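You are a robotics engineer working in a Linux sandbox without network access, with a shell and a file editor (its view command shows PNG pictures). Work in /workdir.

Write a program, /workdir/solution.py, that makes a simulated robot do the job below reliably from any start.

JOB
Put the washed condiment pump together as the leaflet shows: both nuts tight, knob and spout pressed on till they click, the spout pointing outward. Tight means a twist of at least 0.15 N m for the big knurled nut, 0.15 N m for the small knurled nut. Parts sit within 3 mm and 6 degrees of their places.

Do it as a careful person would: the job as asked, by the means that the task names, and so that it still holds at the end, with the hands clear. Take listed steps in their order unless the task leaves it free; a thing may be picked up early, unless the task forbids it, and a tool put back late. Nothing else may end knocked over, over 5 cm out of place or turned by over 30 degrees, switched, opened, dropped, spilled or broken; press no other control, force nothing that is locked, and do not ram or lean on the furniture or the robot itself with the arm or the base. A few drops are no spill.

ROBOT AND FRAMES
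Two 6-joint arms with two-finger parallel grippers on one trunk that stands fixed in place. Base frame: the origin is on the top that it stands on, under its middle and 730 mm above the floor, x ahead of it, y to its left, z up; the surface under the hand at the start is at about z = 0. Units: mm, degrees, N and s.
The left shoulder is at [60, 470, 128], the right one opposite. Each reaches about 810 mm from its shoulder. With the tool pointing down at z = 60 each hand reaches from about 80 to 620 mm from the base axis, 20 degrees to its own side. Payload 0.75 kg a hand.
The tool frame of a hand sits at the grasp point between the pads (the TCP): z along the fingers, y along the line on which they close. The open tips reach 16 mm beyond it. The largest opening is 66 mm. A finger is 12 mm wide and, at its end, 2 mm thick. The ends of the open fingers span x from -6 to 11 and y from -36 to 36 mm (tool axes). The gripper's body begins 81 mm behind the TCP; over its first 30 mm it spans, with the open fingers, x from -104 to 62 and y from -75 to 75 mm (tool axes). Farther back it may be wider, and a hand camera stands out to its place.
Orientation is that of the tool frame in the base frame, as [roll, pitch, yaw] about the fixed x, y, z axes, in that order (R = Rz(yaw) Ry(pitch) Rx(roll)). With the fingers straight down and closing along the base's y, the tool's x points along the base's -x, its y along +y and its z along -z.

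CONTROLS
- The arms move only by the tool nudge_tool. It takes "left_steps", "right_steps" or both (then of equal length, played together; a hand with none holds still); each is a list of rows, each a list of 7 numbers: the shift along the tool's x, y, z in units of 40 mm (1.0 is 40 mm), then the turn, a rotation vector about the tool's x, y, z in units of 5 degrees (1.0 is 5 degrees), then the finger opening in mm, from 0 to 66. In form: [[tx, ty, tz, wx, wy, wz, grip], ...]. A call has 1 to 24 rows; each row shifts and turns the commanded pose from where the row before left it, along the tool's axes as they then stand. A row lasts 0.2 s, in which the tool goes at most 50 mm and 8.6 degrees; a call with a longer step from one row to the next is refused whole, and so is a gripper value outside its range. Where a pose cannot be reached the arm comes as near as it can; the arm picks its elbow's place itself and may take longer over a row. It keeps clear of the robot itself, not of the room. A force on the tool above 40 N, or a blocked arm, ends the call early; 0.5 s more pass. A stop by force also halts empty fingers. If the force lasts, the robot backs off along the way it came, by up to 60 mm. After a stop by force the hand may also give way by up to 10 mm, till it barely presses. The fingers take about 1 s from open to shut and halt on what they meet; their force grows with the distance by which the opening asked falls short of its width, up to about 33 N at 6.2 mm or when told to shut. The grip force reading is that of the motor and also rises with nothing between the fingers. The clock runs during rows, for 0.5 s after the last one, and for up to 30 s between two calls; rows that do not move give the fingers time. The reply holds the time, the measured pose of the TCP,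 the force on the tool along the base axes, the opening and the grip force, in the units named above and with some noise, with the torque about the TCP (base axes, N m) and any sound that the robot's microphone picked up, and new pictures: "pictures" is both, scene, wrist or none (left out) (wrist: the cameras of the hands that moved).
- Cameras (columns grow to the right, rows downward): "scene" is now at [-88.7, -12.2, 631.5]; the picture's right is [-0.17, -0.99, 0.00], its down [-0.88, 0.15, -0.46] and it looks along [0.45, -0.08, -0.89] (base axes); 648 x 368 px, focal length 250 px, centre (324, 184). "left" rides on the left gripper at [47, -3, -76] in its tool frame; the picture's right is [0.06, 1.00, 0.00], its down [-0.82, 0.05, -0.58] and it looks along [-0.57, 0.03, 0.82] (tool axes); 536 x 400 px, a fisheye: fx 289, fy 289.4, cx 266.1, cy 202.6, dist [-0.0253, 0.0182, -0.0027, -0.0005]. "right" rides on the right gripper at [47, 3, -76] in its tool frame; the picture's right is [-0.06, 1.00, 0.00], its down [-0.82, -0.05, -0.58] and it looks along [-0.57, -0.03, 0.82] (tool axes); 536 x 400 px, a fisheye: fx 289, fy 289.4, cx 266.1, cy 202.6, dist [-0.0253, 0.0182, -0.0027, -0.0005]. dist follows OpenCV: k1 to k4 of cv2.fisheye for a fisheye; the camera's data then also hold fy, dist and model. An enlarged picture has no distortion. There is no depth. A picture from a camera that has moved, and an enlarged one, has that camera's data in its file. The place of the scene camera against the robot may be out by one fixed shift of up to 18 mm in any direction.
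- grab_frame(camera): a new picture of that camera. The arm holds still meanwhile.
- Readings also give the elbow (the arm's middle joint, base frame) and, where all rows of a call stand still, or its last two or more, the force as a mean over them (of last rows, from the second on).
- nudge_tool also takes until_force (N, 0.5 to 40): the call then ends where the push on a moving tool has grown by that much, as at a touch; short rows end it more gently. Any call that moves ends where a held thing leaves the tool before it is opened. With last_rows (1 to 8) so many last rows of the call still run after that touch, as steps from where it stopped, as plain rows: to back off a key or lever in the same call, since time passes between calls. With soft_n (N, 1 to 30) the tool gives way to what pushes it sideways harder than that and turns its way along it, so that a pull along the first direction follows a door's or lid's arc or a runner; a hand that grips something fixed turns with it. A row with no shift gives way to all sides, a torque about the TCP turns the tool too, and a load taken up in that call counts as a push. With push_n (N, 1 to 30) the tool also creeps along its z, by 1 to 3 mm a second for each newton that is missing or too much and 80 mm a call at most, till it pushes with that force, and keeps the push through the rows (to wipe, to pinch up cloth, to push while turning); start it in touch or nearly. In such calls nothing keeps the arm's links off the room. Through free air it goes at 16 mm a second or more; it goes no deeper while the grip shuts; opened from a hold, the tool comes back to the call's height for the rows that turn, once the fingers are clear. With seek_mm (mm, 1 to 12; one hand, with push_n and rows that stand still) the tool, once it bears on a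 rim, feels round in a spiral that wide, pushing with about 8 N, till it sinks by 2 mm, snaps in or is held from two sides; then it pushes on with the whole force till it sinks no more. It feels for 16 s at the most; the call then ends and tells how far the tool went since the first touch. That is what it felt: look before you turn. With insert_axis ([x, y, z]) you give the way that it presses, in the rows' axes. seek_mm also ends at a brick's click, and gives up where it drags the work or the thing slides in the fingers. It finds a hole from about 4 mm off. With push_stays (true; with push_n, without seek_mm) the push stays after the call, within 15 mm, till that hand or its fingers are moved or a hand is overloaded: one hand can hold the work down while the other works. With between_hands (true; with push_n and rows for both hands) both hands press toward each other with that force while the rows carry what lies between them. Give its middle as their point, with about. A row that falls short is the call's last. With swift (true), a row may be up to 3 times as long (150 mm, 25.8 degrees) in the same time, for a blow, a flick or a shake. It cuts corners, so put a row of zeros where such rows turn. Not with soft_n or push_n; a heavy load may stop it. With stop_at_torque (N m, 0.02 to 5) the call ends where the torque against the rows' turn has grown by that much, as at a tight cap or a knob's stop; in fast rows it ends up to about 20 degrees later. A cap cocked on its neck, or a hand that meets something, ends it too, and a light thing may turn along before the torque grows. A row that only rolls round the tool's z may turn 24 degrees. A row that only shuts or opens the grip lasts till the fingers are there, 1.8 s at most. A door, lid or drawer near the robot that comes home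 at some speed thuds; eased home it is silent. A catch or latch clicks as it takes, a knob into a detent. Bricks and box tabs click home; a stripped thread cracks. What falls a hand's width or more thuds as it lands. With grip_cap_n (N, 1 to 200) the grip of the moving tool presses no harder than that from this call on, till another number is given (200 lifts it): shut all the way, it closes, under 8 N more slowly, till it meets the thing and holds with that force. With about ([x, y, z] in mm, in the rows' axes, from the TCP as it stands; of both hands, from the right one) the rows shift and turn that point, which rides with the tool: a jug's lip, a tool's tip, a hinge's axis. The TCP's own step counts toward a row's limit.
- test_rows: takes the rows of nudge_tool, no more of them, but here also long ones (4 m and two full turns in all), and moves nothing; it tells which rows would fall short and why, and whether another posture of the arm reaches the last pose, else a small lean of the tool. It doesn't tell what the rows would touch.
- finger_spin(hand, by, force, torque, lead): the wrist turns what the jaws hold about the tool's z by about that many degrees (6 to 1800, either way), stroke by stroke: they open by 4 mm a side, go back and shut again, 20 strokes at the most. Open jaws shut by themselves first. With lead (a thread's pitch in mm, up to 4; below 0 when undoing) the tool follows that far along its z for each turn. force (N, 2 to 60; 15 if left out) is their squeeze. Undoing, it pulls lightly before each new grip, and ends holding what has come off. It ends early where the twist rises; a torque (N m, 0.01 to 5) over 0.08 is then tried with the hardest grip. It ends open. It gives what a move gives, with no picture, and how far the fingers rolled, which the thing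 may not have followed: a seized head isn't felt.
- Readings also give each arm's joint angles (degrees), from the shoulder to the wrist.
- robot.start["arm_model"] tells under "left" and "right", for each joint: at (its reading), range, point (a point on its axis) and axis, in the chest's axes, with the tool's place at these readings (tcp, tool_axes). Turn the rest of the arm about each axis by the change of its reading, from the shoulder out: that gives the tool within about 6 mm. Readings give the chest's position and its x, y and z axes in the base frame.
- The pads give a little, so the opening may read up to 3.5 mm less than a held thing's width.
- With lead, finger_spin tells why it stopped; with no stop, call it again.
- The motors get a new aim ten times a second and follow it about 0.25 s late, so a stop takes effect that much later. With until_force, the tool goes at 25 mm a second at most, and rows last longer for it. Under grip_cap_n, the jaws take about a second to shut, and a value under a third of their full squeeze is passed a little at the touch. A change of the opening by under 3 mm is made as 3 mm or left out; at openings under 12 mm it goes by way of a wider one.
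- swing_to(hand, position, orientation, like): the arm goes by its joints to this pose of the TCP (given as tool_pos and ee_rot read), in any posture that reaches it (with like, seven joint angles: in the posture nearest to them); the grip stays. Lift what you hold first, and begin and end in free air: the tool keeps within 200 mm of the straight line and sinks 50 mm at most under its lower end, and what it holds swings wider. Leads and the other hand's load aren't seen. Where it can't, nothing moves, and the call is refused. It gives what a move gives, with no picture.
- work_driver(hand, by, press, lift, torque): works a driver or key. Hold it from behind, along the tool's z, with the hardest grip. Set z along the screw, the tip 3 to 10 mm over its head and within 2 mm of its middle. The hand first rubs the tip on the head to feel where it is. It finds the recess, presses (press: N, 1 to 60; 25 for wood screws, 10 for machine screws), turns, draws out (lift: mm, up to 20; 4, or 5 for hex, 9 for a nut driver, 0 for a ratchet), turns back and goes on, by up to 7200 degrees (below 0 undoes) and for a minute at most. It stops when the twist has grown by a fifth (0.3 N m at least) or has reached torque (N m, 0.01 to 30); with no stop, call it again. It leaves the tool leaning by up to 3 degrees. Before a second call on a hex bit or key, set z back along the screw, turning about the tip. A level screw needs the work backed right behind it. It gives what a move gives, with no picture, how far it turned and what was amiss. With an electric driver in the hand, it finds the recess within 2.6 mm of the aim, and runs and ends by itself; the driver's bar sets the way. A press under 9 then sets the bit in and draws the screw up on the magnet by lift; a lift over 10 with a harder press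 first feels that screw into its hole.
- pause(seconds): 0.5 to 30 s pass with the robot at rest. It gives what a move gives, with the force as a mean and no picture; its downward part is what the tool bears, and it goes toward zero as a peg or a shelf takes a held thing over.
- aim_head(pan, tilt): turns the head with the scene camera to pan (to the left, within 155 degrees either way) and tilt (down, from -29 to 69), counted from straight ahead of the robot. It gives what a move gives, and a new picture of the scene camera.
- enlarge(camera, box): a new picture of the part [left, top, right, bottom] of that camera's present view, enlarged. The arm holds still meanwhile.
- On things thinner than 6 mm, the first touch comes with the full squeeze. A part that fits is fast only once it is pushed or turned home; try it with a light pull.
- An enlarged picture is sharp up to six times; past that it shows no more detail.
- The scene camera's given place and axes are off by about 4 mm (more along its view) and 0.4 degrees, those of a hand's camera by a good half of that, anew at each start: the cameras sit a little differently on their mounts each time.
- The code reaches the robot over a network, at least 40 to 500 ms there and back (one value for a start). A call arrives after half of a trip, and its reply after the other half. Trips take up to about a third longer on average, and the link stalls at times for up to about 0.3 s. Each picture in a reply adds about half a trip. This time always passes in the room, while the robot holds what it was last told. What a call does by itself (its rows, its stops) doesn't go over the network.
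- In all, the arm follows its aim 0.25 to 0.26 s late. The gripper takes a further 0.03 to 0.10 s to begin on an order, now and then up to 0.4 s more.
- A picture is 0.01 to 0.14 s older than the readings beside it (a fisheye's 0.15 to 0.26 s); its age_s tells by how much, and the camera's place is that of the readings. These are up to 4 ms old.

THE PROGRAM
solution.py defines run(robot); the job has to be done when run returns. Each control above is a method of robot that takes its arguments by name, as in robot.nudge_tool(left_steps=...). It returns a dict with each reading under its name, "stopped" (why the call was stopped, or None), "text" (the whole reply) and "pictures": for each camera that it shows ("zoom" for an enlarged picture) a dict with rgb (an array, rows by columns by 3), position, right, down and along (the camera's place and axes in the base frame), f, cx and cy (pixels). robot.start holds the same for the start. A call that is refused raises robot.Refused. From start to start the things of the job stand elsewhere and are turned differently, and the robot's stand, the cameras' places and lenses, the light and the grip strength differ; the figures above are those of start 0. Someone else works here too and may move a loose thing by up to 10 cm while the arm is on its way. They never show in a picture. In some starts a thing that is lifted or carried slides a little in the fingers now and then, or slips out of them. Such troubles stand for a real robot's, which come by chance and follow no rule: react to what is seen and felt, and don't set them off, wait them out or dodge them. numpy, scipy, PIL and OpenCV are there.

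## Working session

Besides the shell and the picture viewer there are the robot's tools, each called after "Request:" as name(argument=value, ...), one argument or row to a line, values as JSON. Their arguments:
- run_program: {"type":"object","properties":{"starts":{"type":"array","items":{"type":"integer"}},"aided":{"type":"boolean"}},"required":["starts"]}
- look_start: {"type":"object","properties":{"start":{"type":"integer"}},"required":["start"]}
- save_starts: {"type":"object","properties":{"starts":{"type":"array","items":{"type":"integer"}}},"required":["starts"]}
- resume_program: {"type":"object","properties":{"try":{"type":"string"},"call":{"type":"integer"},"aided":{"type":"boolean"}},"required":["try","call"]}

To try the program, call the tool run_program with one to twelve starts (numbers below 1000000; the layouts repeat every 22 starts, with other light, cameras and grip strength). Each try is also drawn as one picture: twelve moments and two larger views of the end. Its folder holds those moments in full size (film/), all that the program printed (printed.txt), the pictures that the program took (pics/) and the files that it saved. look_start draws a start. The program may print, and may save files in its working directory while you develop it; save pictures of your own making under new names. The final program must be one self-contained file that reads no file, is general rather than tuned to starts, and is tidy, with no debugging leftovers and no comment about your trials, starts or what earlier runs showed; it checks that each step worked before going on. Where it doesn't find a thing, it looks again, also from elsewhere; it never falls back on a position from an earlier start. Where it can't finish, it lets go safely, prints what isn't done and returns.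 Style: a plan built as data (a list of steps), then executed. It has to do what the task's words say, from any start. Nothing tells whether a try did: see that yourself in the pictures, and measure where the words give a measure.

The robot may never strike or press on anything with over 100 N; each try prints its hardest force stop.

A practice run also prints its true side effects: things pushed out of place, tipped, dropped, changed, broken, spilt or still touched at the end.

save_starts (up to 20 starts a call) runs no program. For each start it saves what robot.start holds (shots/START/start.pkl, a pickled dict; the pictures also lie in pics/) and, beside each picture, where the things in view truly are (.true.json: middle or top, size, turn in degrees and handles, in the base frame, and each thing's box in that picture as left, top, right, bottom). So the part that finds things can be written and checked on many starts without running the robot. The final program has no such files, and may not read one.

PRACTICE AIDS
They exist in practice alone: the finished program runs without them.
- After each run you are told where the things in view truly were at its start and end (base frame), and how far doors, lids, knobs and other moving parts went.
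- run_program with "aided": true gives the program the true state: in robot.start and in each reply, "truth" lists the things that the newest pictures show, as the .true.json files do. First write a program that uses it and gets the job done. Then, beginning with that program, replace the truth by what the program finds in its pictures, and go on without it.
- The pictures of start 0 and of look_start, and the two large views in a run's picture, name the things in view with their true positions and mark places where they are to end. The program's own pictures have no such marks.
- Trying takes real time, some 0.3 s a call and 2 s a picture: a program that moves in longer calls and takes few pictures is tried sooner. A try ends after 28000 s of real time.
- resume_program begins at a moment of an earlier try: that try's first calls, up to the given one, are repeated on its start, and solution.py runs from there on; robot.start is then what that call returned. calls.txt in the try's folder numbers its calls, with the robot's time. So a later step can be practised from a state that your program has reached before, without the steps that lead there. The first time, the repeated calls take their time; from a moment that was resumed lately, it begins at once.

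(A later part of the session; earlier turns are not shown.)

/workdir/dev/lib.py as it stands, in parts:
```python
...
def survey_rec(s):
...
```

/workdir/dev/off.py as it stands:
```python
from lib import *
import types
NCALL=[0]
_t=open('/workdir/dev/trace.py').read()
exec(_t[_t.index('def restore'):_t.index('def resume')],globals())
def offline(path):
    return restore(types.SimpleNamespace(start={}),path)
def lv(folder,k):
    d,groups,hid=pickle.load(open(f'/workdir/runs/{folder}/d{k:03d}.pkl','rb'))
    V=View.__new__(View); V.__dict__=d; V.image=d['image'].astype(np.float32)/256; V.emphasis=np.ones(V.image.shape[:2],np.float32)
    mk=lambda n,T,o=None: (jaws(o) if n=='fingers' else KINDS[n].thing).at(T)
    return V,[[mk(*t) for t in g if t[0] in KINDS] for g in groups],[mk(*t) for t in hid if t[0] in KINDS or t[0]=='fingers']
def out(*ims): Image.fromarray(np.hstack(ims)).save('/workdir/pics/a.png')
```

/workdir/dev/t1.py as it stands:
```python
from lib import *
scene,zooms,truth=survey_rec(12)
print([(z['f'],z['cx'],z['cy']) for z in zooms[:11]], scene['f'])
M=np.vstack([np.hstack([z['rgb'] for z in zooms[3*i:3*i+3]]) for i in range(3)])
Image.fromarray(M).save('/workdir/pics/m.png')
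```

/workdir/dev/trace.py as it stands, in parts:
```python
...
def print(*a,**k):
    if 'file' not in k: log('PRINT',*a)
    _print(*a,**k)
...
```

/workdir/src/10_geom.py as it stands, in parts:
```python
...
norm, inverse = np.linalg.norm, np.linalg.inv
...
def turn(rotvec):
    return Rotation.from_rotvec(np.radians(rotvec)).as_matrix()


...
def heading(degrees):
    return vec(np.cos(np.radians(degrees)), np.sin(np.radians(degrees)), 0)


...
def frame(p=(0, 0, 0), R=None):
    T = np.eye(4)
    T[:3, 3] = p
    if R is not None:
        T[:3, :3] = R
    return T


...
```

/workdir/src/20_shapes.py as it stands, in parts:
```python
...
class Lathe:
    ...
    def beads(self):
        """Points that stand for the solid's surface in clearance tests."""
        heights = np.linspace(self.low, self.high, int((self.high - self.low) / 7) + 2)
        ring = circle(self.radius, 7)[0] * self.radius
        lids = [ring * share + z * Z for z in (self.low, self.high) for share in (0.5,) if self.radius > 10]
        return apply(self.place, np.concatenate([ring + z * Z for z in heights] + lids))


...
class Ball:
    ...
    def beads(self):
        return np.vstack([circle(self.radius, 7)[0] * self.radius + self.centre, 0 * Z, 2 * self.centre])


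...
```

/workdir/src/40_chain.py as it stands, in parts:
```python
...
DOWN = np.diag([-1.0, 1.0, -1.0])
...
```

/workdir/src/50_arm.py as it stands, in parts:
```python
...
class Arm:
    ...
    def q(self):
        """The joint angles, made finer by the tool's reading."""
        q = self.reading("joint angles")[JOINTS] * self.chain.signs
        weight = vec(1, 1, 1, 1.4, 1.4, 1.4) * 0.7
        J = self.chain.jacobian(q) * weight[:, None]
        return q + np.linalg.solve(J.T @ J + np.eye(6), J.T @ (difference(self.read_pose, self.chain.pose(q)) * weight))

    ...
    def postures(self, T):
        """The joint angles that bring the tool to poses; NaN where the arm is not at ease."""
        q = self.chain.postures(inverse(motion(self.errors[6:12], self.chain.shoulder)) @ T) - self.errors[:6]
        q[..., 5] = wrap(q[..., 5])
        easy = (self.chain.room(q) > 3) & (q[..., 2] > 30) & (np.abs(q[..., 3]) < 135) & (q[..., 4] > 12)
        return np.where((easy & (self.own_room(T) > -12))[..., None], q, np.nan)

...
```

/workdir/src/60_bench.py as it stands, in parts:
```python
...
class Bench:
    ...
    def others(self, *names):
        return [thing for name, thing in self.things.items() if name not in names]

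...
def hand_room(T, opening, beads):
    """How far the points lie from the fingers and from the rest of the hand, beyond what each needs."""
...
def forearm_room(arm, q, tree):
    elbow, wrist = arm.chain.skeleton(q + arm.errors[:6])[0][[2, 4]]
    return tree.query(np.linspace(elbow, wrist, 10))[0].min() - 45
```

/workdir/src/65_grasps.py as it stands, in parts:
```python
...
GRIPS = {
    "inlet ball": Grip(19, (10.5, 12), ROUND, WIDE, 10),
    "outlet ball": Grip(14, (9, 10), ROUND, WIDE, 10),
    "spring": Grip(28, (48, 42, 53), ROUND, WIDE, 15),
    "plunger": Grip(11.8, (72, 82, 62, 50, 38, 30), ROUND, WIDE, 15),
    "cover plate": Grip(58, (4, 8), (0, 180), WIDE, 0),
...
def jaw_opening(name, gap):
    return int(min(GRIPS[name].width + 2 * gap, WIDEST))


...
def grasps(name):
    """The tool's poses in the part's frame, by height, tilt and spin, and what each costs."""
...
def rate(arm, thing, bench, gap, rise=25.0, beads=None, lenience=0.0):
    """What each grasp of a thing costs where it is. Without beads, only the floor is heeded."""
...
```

View /workdir/pics/a.png

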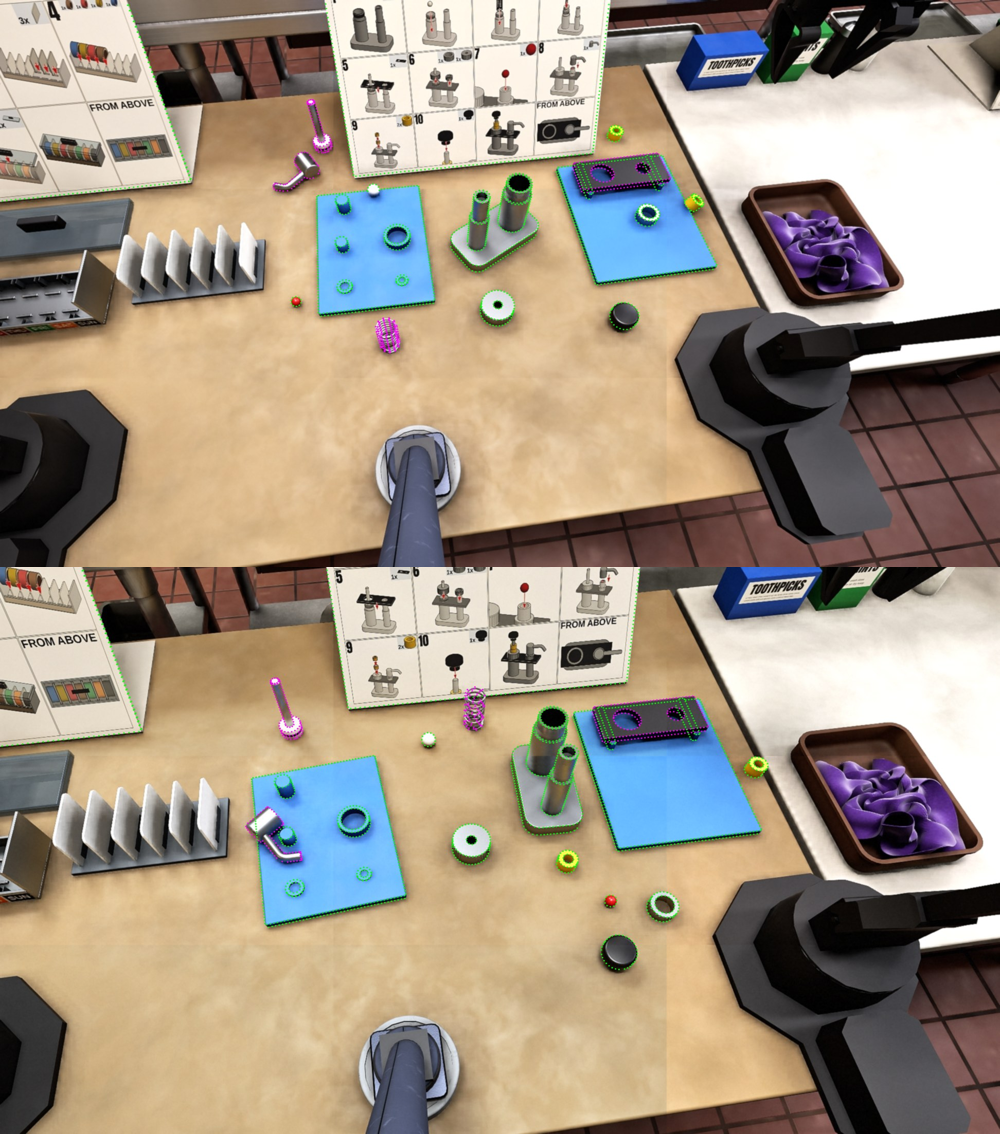

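```bash
cd /workdir/dev; export OMP_NUM_THREADS=1 OPENBLAS_NUM_THREADS=1; cat > /tmp/a.py <<'E'
from off import *
def why(path,name):
    J=offline(path); B=J.bench; th=B.things[name]; print(name,th.middle,th.T[:3,:3].round(2).tolist())
    c=B.clutter; print('clutter',len(c),'near',c[norm(c-th.middle,axis=1)<120].round(0)[:20])
    for arm in J.hands.arms:
        for gap in (8,4,2):
            a=rate(arm,th,B,gap); b=rate(arm,th,B,gap,beads=B.beads(name))
            print(arm.side,gap,'free',np.isfinite(a).sum(),a.min(),'beads',np.isfinite(b).sum(),b.min())
            if np.isfinite(a).any() and not np.isfinite(b).any():
                P=th.T@grasps(name)[0]; o=jaw_opening(name,gap); res=[]
                for idx in zip(*np.nonzero(np.isfinite(a))):
                    r={t.name:min(hand_room(T,o,t.beads()[t.beads()[:,2]>9]) for T in (P[idx],frame(25*Z)@P[idx])) for t in B.others(name)}; r['clutter']=hand_room(P[idx],o,B.clutter); r['fore']=forearm_room(arm,arm.postures(P[idx]),cKDTree(B.beads(name)))
                    k=min(r,key=r.get); res.append((round(r[k],1),k,idx[0],GRIPS[name].tilts[idx[1]],GRIPS[name].spins[idx[2]]))
                print(sorted(res)[::-1][:5])
    return J
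why('050_start10/state_1.pkl','inlet ball')
why('050_start7/state_10.pkl','spout')
E
PYTHONPATH=. python /tmp/a.py
```

```text
Traceback (most recent call last):
  File "/tmp/a.py", line 1, in <module>
    from off import *
  File "/workdir/dev/off.py", line 1, in <module>
    from lib import *
  File "/workdir/dev/lib.py", line 3, in <module>
    exec(compile(open(_f).read(), _f, 'exec'), globals())
    ~~~~^^^^^^^^^^^^^^^^^^^^^^^^^^^^^^^^^^^^^^^^^^^^^^^^^
  File "/workdir/src/10_geom.py", line 7, in <module>
    import cv2
ModuleNotFoundError: No module named 'cv2'
```

```bash
cd /workdir/dev; export OMP_NUM_THREADS=1 OPENBLAS_NUM_THREADS=1; echo $PYTHONPATH; cp /tmp/a.py t1.py; python t1.py
```

```text
inlet ball [451.89  25.54   9.5 ] [[1.0, 0.0, 0.0], [-0.0, 1.0, 0.0], [-0.0, -0.0, 1.0]]
clutter 1825 near []
right 8 free 0 inf beads 0 inf
right 4 free 0 inf beads 0 inf
right 2 free 0 inf beads 0 inf
left 8 free 0 inf beads 0 inf
left 4 free 0 inf beads 0 inf
left 2 free 0 inf beads 0 inf
spout [294.48 132.2   19.45] [[-0.75, -0.13, -0.64], [-0.64, -0.06, 0.76], [-0.14, 0.99, -0.04]]
clutter 1338 near [[296. 202.   8.]
 [296. 210.   8.]
 [296. 218.   8.]
 [296. 226.   8.]
 [296. 234.   8.]
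 [296. 242.   8.]
 [296. 250.   8.]
 [304. 202.   8.]
 [304. 210.   8.]
 [304. 218.   8.]
 [304. 226.   8.]
 [304. 234.   8.]
 [304. 242.   8.]
 [304. 250.   8.]
 [312. 210.   8.]
 [312. 218.   8.]
 [312. 226.   8.]
 [312. 234.   8.]
 [312. 242.   8.]
 [312. 250.   8.]]
right 8 free 0 inf beads 0 inf
right 4 free 6 17.493000019489166 beads 0 inf
[(np.float64(-6.0), 'peg board', np.int64(3), 120, 262), (np.float64(-6.0), 'peg board', np.int64(3), -120, 82), (np.float64(-6.0), 'peg board', np.int64(1), 120, 262), (np.float64(-6.2), 'peg board', np.int64(3), -130, 82), (np.float64(-6.3), 'peg board', np.int64(1), -120, 82)]
right 2 free 13 16.577812656099574 beads 0 inf
[(np.float64(-5.2), 'peg board', np.int64(1), -100, 75), (np.float64(-5.4), 'peg board', np.int64(3), 120, 262), (np.float64(-5.4), 'peg board', np.int64(3), -120, 82), (np.float64(-5.5), 'peg board', np.int64(3), 140, 262), (np.float64(-5.5), 'peg board', np.int64(3), 130, 262)]
left 8 free 60 9.544366211214218 beads 0 inf
[(np.float64(-2.4), 'peg board', np.int64(3), -120, 105), (np.float64(-2.7), 'peg board', np.int64(3), -110, 105), (np.float64(-3.0), 'peg board', np.int64(3), -90, 105), (np.float64(-3.0), 'peg board', np.int64(3), -100, 105), (np.float64(-3.2), 'peg board', np.int64(3), -80, 105)]
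left 4 free 79 9.544366211214218 beads 0 inf
[(np.float64(-1.2), 'peg board', np.int64(3), 90, 300), (np.float64(-1.2), 'peg board', np.int64(3), -90, 120), (np.float64(-1.2), 'peg board', np.int64(1), -90, 120), (np.float64(-2.2), 'clutter', np.int64(1), 90, 300), (np.float64(-3.1), 'peg board', np.int64(1), -90, 105)]
left 2 free 95 9.544366211214218 beads 0 inf
[(np.float64(-0.1), 'peg board', np.int64(1), -90, 120), (np.float64(-0.2), 'peg board', np.int64(3), 90, 300), (np.float64(-0.2), 'peg board', np.int64(3), -90, 120), (np.float64(-0.3), 'peg board', np.int64(1), 100, 300), (np.float64(-0.3), 'peg board', np.int64(1), -100, 120)]
```

```bash
cd /workdir; cat src/70_search.py
```

```text
# ---------------------------------------------------------------------------
# Finding things whose places are not known.
# ---------------------------------------------------------------------------

WORK_AREA = Slab(np.array(oblong(700, 960)) + (350, -150), -1, 0)
SQUAT = ("knob", "big nut", "small nut", "first collar", "second collar")
Candidate = namedtuple("Candidate", "evidence score thing")


def oddity(thing):
    """What is held against a squat part that does not stand on its foot."""
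    return min(angle_between(thing.axis, Z) / 300, 0.15) * (thing.name in SQUAT)


def widened(mask, pixels):
    return cv2.distanceTransform((~mask).astype(np.uint8), cv2.DIST_L2, 5) <= pixels


def opened(mask, pixels):
    """What is left of a mask where discs of this radius fit into it."""
    return widened(~widened(~mask, pixels), pixels)


def expanses(mask, pixels):
    """The pieces of a mask that are larger than a square of this side."""
    labels = ndimage.label(mask)[0]
    return mask & (np.bincount(labels.ravel()) > pixels ** 2)[labels]


def paint(view, things, grow=0):
    """The mask of the things in a view."""
    mask = np.zeros(view.image.shape[:2], np.uint8)
    for thing in things:
        for shape in thing.shapes:
            points = apply(thing.T, shape.beads())
            pixels = view.project(points[(points - view.eye) @ view.T[:3, 2] > 5])
            if len(pixels) > 2:
                cv2.fillConvexPoly(mask, cv2.convexHull(np.round(pixels).astype(np.int32)), 1)
    return widened(mask > 0, grow) if grow else mask > 0


def tones(view, table):
    """Masks of the colours, which are judged against that of the table."""
    logs = np.log(np.maximum(view.image, 0) + 6)
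    red, green, blue = np.moveaxis(logs - np.median(logs[table], axis=0), 2, 0)
    warm, cool, light = red - green, blue - green, (red + green + blue) / 3
    return {"red": (warm > 0.4) & (light > -1.1),
            "yellow": (cool < -0.35) & (warm < 0.15) & (light > -0.9),
            "blue": (warm < -0.38) & (cool > 0.3),
            "white": (cool > 0.1) & (warm > -0.33) & (light > -0.05),
            "black": (light < -0.5) & (cool > 0.03) & (warm > -0.4),
            "table": (warm > -0.08) & (warm < 0.3) & (cool < 0.1) & (cool > -0.45) & (light > -1.3) & (light < 0.3)}


class Search:
    """Looks through one view. It tries each kind of thing, in each way that it may lie, at the places
    where the view shows its colour, or edges that nothing known accounts for."""

    def __init__(self, view, bench, hiders):
        self.view, self.bench, self.hiders = view, bench, list(hiders)
        width, height = view.size.astype(int)
        pixels = np.dstack(np.meshgrid(np.arange(0, width, 2), np.arange(0, height, 2)))
        ground = view.on_level(pixels.reshape(-1, 2), 0).reshape(*pixels.shape[:2], 3)
        area = WORK_AREA.covers(ground)
        self.area = cv2.resize(area.astype(np.uint8), (width, height)) > 0
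        self.scale = view.scale(np.median(ground[area], axis=0))
        self.area &= ~paint(view, hiders, self.px(4))
        bare = self.area & ~paint(view, bench.others())
        self.tones = tones(view, bare if bare.any() else self.area)
        self.plain = self.tones["table"] | self.tones["blue"] | expanses(self.tones["white"], self.px(80))
        kinds = np.argmax([self.tones[tone] for tone in ("table", "blue", "red", "yellow")] + [~self.plain], axis=0)
        borders = cv2.morphologyEx(kinds.astype(np.uint8), cv2.MORPH_GRADIENT, np.ones((5, 5), np.uint8)) > 0
        view.emphasis, view.fields = np.where(borders, 1, 0.5).astype(np.float32), {}
        view.field(1.5)
        self.edges = view.fields[0]

    def px(self, mm):
        return max(1, round(mm * self.scale))

    def explain(self):
        """Takes the edges of all known things out of the view's edge field."""
        known = self.bench.others()
        taken = np.zeros(self.area.shape, np.uint8)
        for pixel in np.round(self.view.outline(known, self.hiders, 2.0)[1]).astype(int):
            cv2.circle(taken, pixel.tolist(), self.px(1.6), 1, -1)
        self.view.fields = {0: self.edges * (1 - taken[..., None])}
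        plain = self.plain | paint(self.view, self.bench.others(*BOARDS), self.px(2))
        self.odd = self.area & ~plain
        self.enclosed = self.odd & ~opened(~(plain & self.area), self.px(60))

    def share(self, mask, pixels):
        """Which of the places in the picture lie on a mask."""
        return self.view.sample(pixels, mask.view(np.uint8)) > 0

    def peaks(self, image, mm, least):
        """Where a picture, blurred by so much, is highest all round."""
        shrink = max(1, self.px(mm) // 3)
        image = cv2.resize(image.astype(np.float32), None, None, 1 / shrink, 1 / shrink, cv2.INTER_AREA)
        image = cv2.GaussianBlur(image, (0, 0), self.px(mm) / shrink, borderType=cv2.BORDER_CONSTANT)
        rows, columns = np.nonzero((image > least) & (image == ndimage.maximum_filter(image, 7)))
        spots = []
        for spot in np.c_[columns, rows][np.argsort(-image[rows, columns])] * shrink + shrink // 2:
            if all(norm(spot - other) > self.px(2.5 * mm) for other in spots):
                spots.append(spot)
        return spots

    def spots(self, kind):
        radius, tone = kind.thing.radius, kind.tone
        if kind.thing.name not in PARTS:
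            return self.peaks(self.tones[tone], 0.25 * radius, 0.5)
        odd = self.enclosed
        spots = self.peaks(odd & self.tones[tone] if tone else odd, max(3, radius / 5), 0.3 if radius > 70 else 0.12)
        ring = circle(1, 0.2)[0][:, :2] * self.px(radius + 15)
        return [spot for spot in spots if self.share(odd, spot + ring).mean() < 0.6]

    def grounded(self, thing):
        """The thing moved along its line of sight till it rests on the table, a board or a rail."""
        ray = unit(thing.middle - self.view.eye)
        for height in (0, BOARD_TOP, RAIL_TOP):
            thing = thing.at(shifted(thing.T, ray * (height - thing.beads()[:, 2].min()) / ray[2]))
            beads = thing.beads()
            if (beads[:, 2] > self.bench.floor(beads, -1.5, rails=True) - 3.5).all():
                break
        return thing

    def slid(self, thing, shift):
        """The thing moved on its level, so that it shifts by so much in the picture."""
        goal = self.view.on_level(self.view.project(thing.middle) + shift, thing.middle[2])[0]
        return thing.at(shifted(thing.T, goal - thing.middle))

    def guesses(self, kind, spot):
        """Ways to lay a thing's outline near a spot in the picture, roughly; the best first."""
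        view, guesses = self.view, []
        for R in kind.rests + kind.leaning * self.bench.uneven(view.on_level(spot, 10)[0], kind.thing.radius + 8):
            thing = resting(kind.thing, R, 0 * Z)
            thing = thing.at(shifted(thing.T, view.on_level(spot, thing.middle[2])[0] * (1, 1, 0)))
            scale = view.scale(thing.middle)
            _, pixels, normals = view.outline([thing], (), np.clip(thing.radius / 10, 3, 12) * scale)
            if len(pixels) >= 8:
                reach = 6 + thing.radius * (0.9 if thing.name == "plunger" else 0.5)
                scores, shifts = view.slide(pixels, normals, reach * scale, max(1.5, round(2 * self.scale)))
                best = np.unravel_index(np.argmax(scores), scores.shape)
                guesses.append((scores[best] - oddity(thing), self.slid(thing, shifts[best])))
        return sorted(guesses, key=lambda guess: -guess[0])

    def refined(self, thing):
        hiders = self.hiders + self.bench.others(*BOARDS)
        tilt = 0.05 if thing.name not in PARTS[2:] or abs(thing.axis[2]) > 0.9999 else 5
        for reaches in ((4, 3, 2), (2, 1.5)):
            thing = self.grounded(thing) if thing.name in PARTS else thing
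            thing = self.slid(thing, self.view.best_shift([thing], self.px(2), hiders)[0])
            doubt = spread(3, 3, 0.05, tilt, tilt, 5)
            thing = thing.moved(fit([thing], self.view, thing.middle, doubt, None, hiders, reaches).move)
        if thing.name in PARTS:
            thing = self.grounded(thing)
            depth = np.r_[unit(thing.middle - self.view.eye), 0 * Z] * self.bench.uneven(thing.middle, thing.radius + 8)
            thing.doubt = spread(1, 1, 2 * (tilt > 1), 1.5 * tilt, 1.5 * tilt, 3) + 25 * np.outer(depth, depth)
        return thing

    def weigh(self, thing):
        """How well a thing shows where it is put: its score, and that summed along its outline."""
        view, tone = self.view, KINDS[thing.name].tone
        hiders = self.hiders + self.bench.others(*BOARDS)
        _, pixels, normals = view.outline([thing], hiders, 3.0)
        if thing.name in BOARDS and len(pixels):
            bare = np.any([self.share(self.plain, pixels + side * normals) for side in (-3, 3)], axis=0)
            pixels, normals = pixels[bare], normals[bare]
        in_area = WORK_AREA.covers(thing.T[:3, 3], 300 * (thing.name in LEAFLETS))
        whole = len(thing.edges(view.eye, 3.0 / view.scale(thing.T[:3, 3]))[0]) * (thing.name in PARTS)
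        if len(pixels) < max(10, 0.5 * whole) or not in_area or self.bench.collides(thing):
            return Candidate(0, 0, thing)
        score = (view.sample(pixels, view.field(1.5)) * doubled(normals)).sum(1).mean()
        middle = pixels.mean(0)
        if tone:
            inside = paint(view, [thing]) & ~paint(view, hiders)
            score *= min(1, 0.3 + 1.5 * self.tones[tone][inside].sum() / max(inside.sum(), 1))
        if thing.name in PARTS:
            rim = pixels[ConvexHull(pixels, qhull_options="QJ").vertices]
            score *= min(1, 1.2 - 0.7 * self.share(self.odd, rim + self.px(3) * unit(rim - middle)).mean())
        return Candidate((score - oddity(thing) - 0.15) * len(pixels), score, thing)

    def find(self, kinds, sure):
        """Puts those things of these kinds that show on the bench, the plainest first, and returns them."""
        self.explain()
        trials, drawn, found = [], {}, []
        for kind in kinds:
            name, shapes = kind.thing.name, id(kind.thing.shapes)
            if shapes not in drawn:
                spots = self.spots(kind)
                guesses = [guess for spot in spots for guess in self.guesses(kind, spot)[:max(3, 15 // len(spots))]]
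                guesses.sort(key=lambda guess: -guess[0])
                drawn[shapes] = [self.refined(thing) for score, thing in guesses[:15] if score > 0.15]
                if name in BOARDS:
                    drawn[shapes] += [thing.at(thing.T @ frame(R=turn(180 * Z))) for thing in drawn[shapes]]
            trials += [thing.named(name) for thing in drawn[shapes]]
        while candidates := [candidate for candidate in map(self.weigh, trials) if candidate.score > sure]:
            best = max(candidates, key=lambda candidate: candidate.evidence).thing
            found.append(best)
            self.bench.things[best.name] = best
            self.explain()
            trials = [candidate.thing for candidate in candidates if candidate.thing.name != best.name]
        self.view.fields = {0: self.edges}
        return found

    def clutter(self):
        """Points that fill the space where large unknown things may stand."""
        solid = ~opened(~expanses(opened(self.odd, self.px(5)), self.px(60)), self.px(6))
        corners = WORK_AREA.corners
        ground = np.array(list(itertools.product(*map(np.arange, corners.min(0)[:2], corners.max(0)[:2], (8, 8)), [0])))
        points = []
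        for height in range(0, 80, 8):
            ground = ground[self.share(solid, self.view.project(ground + height * Z))] if len(ground) else ground
            points.append(ground + height * Z)
        return np.concatenate(points[1:])


def mosaic(link, scene):
    """The middle of the scene camera's picture, put together from nine enlarged ones."""
    width, height, rows, tiles = 162, 92, [], []
    for top in 40 + height * np.arange(3):
        rows.append([])
        for left in 110 + width * np.arange(3):
            box = [int(edge) for edge in (left, top, left + width, top + height)]
            tiles.append(link("enlarge", camera="scene", box=box)["pictures"]["zoom"])
            whole = scene["rgb"][top:top + height, left:left + width].astype(float)
            small = cv2.resize(tiles[-1]["rgb"], (width, height), interpolation=cv2.INTER_AREA)
            fair = (whole.max(2) < 240) & (whole.min(2) > 30)
            gain = np.median(whole[fair] / np.maximum(small[fair], 1), axis=0) if fair.any() else 1
            rows[-1].append(np.clip(tiles[-1]["rgb"] * gain, 0, 255))
    return {**tiles[0], "rgb": np.vstack([np.hstack(row) for row in rows])}


def locate_camera(view):
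    """Sets the scene camera's pose right by the robot's own stand."""
    trials = []
    for rise in (-12, -4, 4, 12):
        view.T = shifted(view.told, rise * Z)
        view.T = inverse(sight(STAND, view, view.eye, spread(10, 10, 6, 0.3, 0.3, 0.3), UPRIGHTS).move) @ view.T
        trials.append((view.agreement(STAND, UPRIGHTS), view.T))
    view.T = max(trials, key=lambda trial: trial[0])[1]
```

```bash
cd /workdir/dev; export OMP_NUM_THREADS=1 OPENBLAS_NUM_THREADS=1; cat > t1.py <<'E'
from off import *
J=offline('050_start9/state_16.pkl'); A=J.arm; c=A.chain
print(c.links,c.low,c.high)
for z in (20,60,120,150,206,241):
    for tilt in (0,15,30):
        r=[]
        for d in range(300,800,2):
            T=frame(c.shoulder*(1,1,0)+d*heading(40)+z*Z,turn(Z*40)@turn(Y*-tilt)@DOWN); q=c.postures(T)
            r.append((d,q[2]))
        r=np.array(r); print(z,tilt,[int(r[r[:,1]>k,0].max()) for k in (45,30,20,10)],np.nanmin(r[:,1]))
import json
for s in range(20):
    f=glob.glob(f'/workdir/runs/*_start{s}/calls.txt')
    scene,zooms,truth=survey_rec(s)
    b=[t for t in truth if t['name']=='pump body'][0]; print(s,np.round(b['centre'][:2]),round(norm(np.array(b['centre'][:2])-(60,-470))),end='; ')
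E
python t1.py
```

```text
[[  0.     0.     0.  ]
 [ 59.61   0.   300.06]
 [  0.     0.     0.  ]
 [  0.     0.   299.89]
 [  0.     0.     0.  ]
 [  0.     0.   199.81]] [-175. -104.    2. -175. -105. -175.] [175.  70. 178. 175. 126. 175.]
20 0 [572, 590, 596, 596] 22.275844098068834
20 15 [624, 642, 648, 648] 23.60120740010267
20 30 [674, 694, 700, 700] 21.051411712369003
60 0 [564, 582, 588, 588] 23.129020562338038
60 15 [616, 636, 642, 642] 21.596761735370407
60 30 [670, 688, 694, 694] 21.72093741264356
120 0 [546, 566, 572, 572] 21.792432006379855
120 15 [600, 620, 626, 626] 21.695092959251976
120 30 [654, 674, 680, 680] 22.154365764517998
150 0 [534, 554, 560, 560] 23.654188114549218
150 15 [590, 608, 616, 616] 20.60243754565663
150 30 [644, 664, 670, 670] 23.2708779628233
206 0 [508, 528, 536, 536] 20.968128705713823
206 15 [564, 584, 590, 590] 23.099489729871237
206 30 [622, 642, 648, 648] 22.72245750542569
241 0 [488, 508, 516, 516] 21.650569395781137
241 15 [544, 564, 572, 572] 21.244753651481876
241 30 [604, 624, 630, 630] 23.662310070544834
0 [ 364. -208.] 401; 1 [ 254. -155.] 370; 2 [ 366. -185.] 418; 3 [ 345. -238.] 367; 4 [ 175. -127.] 362; 5 [ 360. -182.] 416; 6 [ 297. -144.] 403; 7 [ 334. -219.] 372; 8 [ 431. -140.] 497; 9 [ 408. -107.] 503; 10 [ 337. -157.] 418; 11 [ 342. -180.] 405; 12 [ 399. -200.] 433; 13 [ 319. -139.] 420; 14 [ 352. -171.] 418; 15 [ 277. -132.] 402; 16 [ 420. -140.] 488; 17 [ 420. -192.] 455; 18 [ 344. -170.] 413; 19 [ 338. -191.] 394; 
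```

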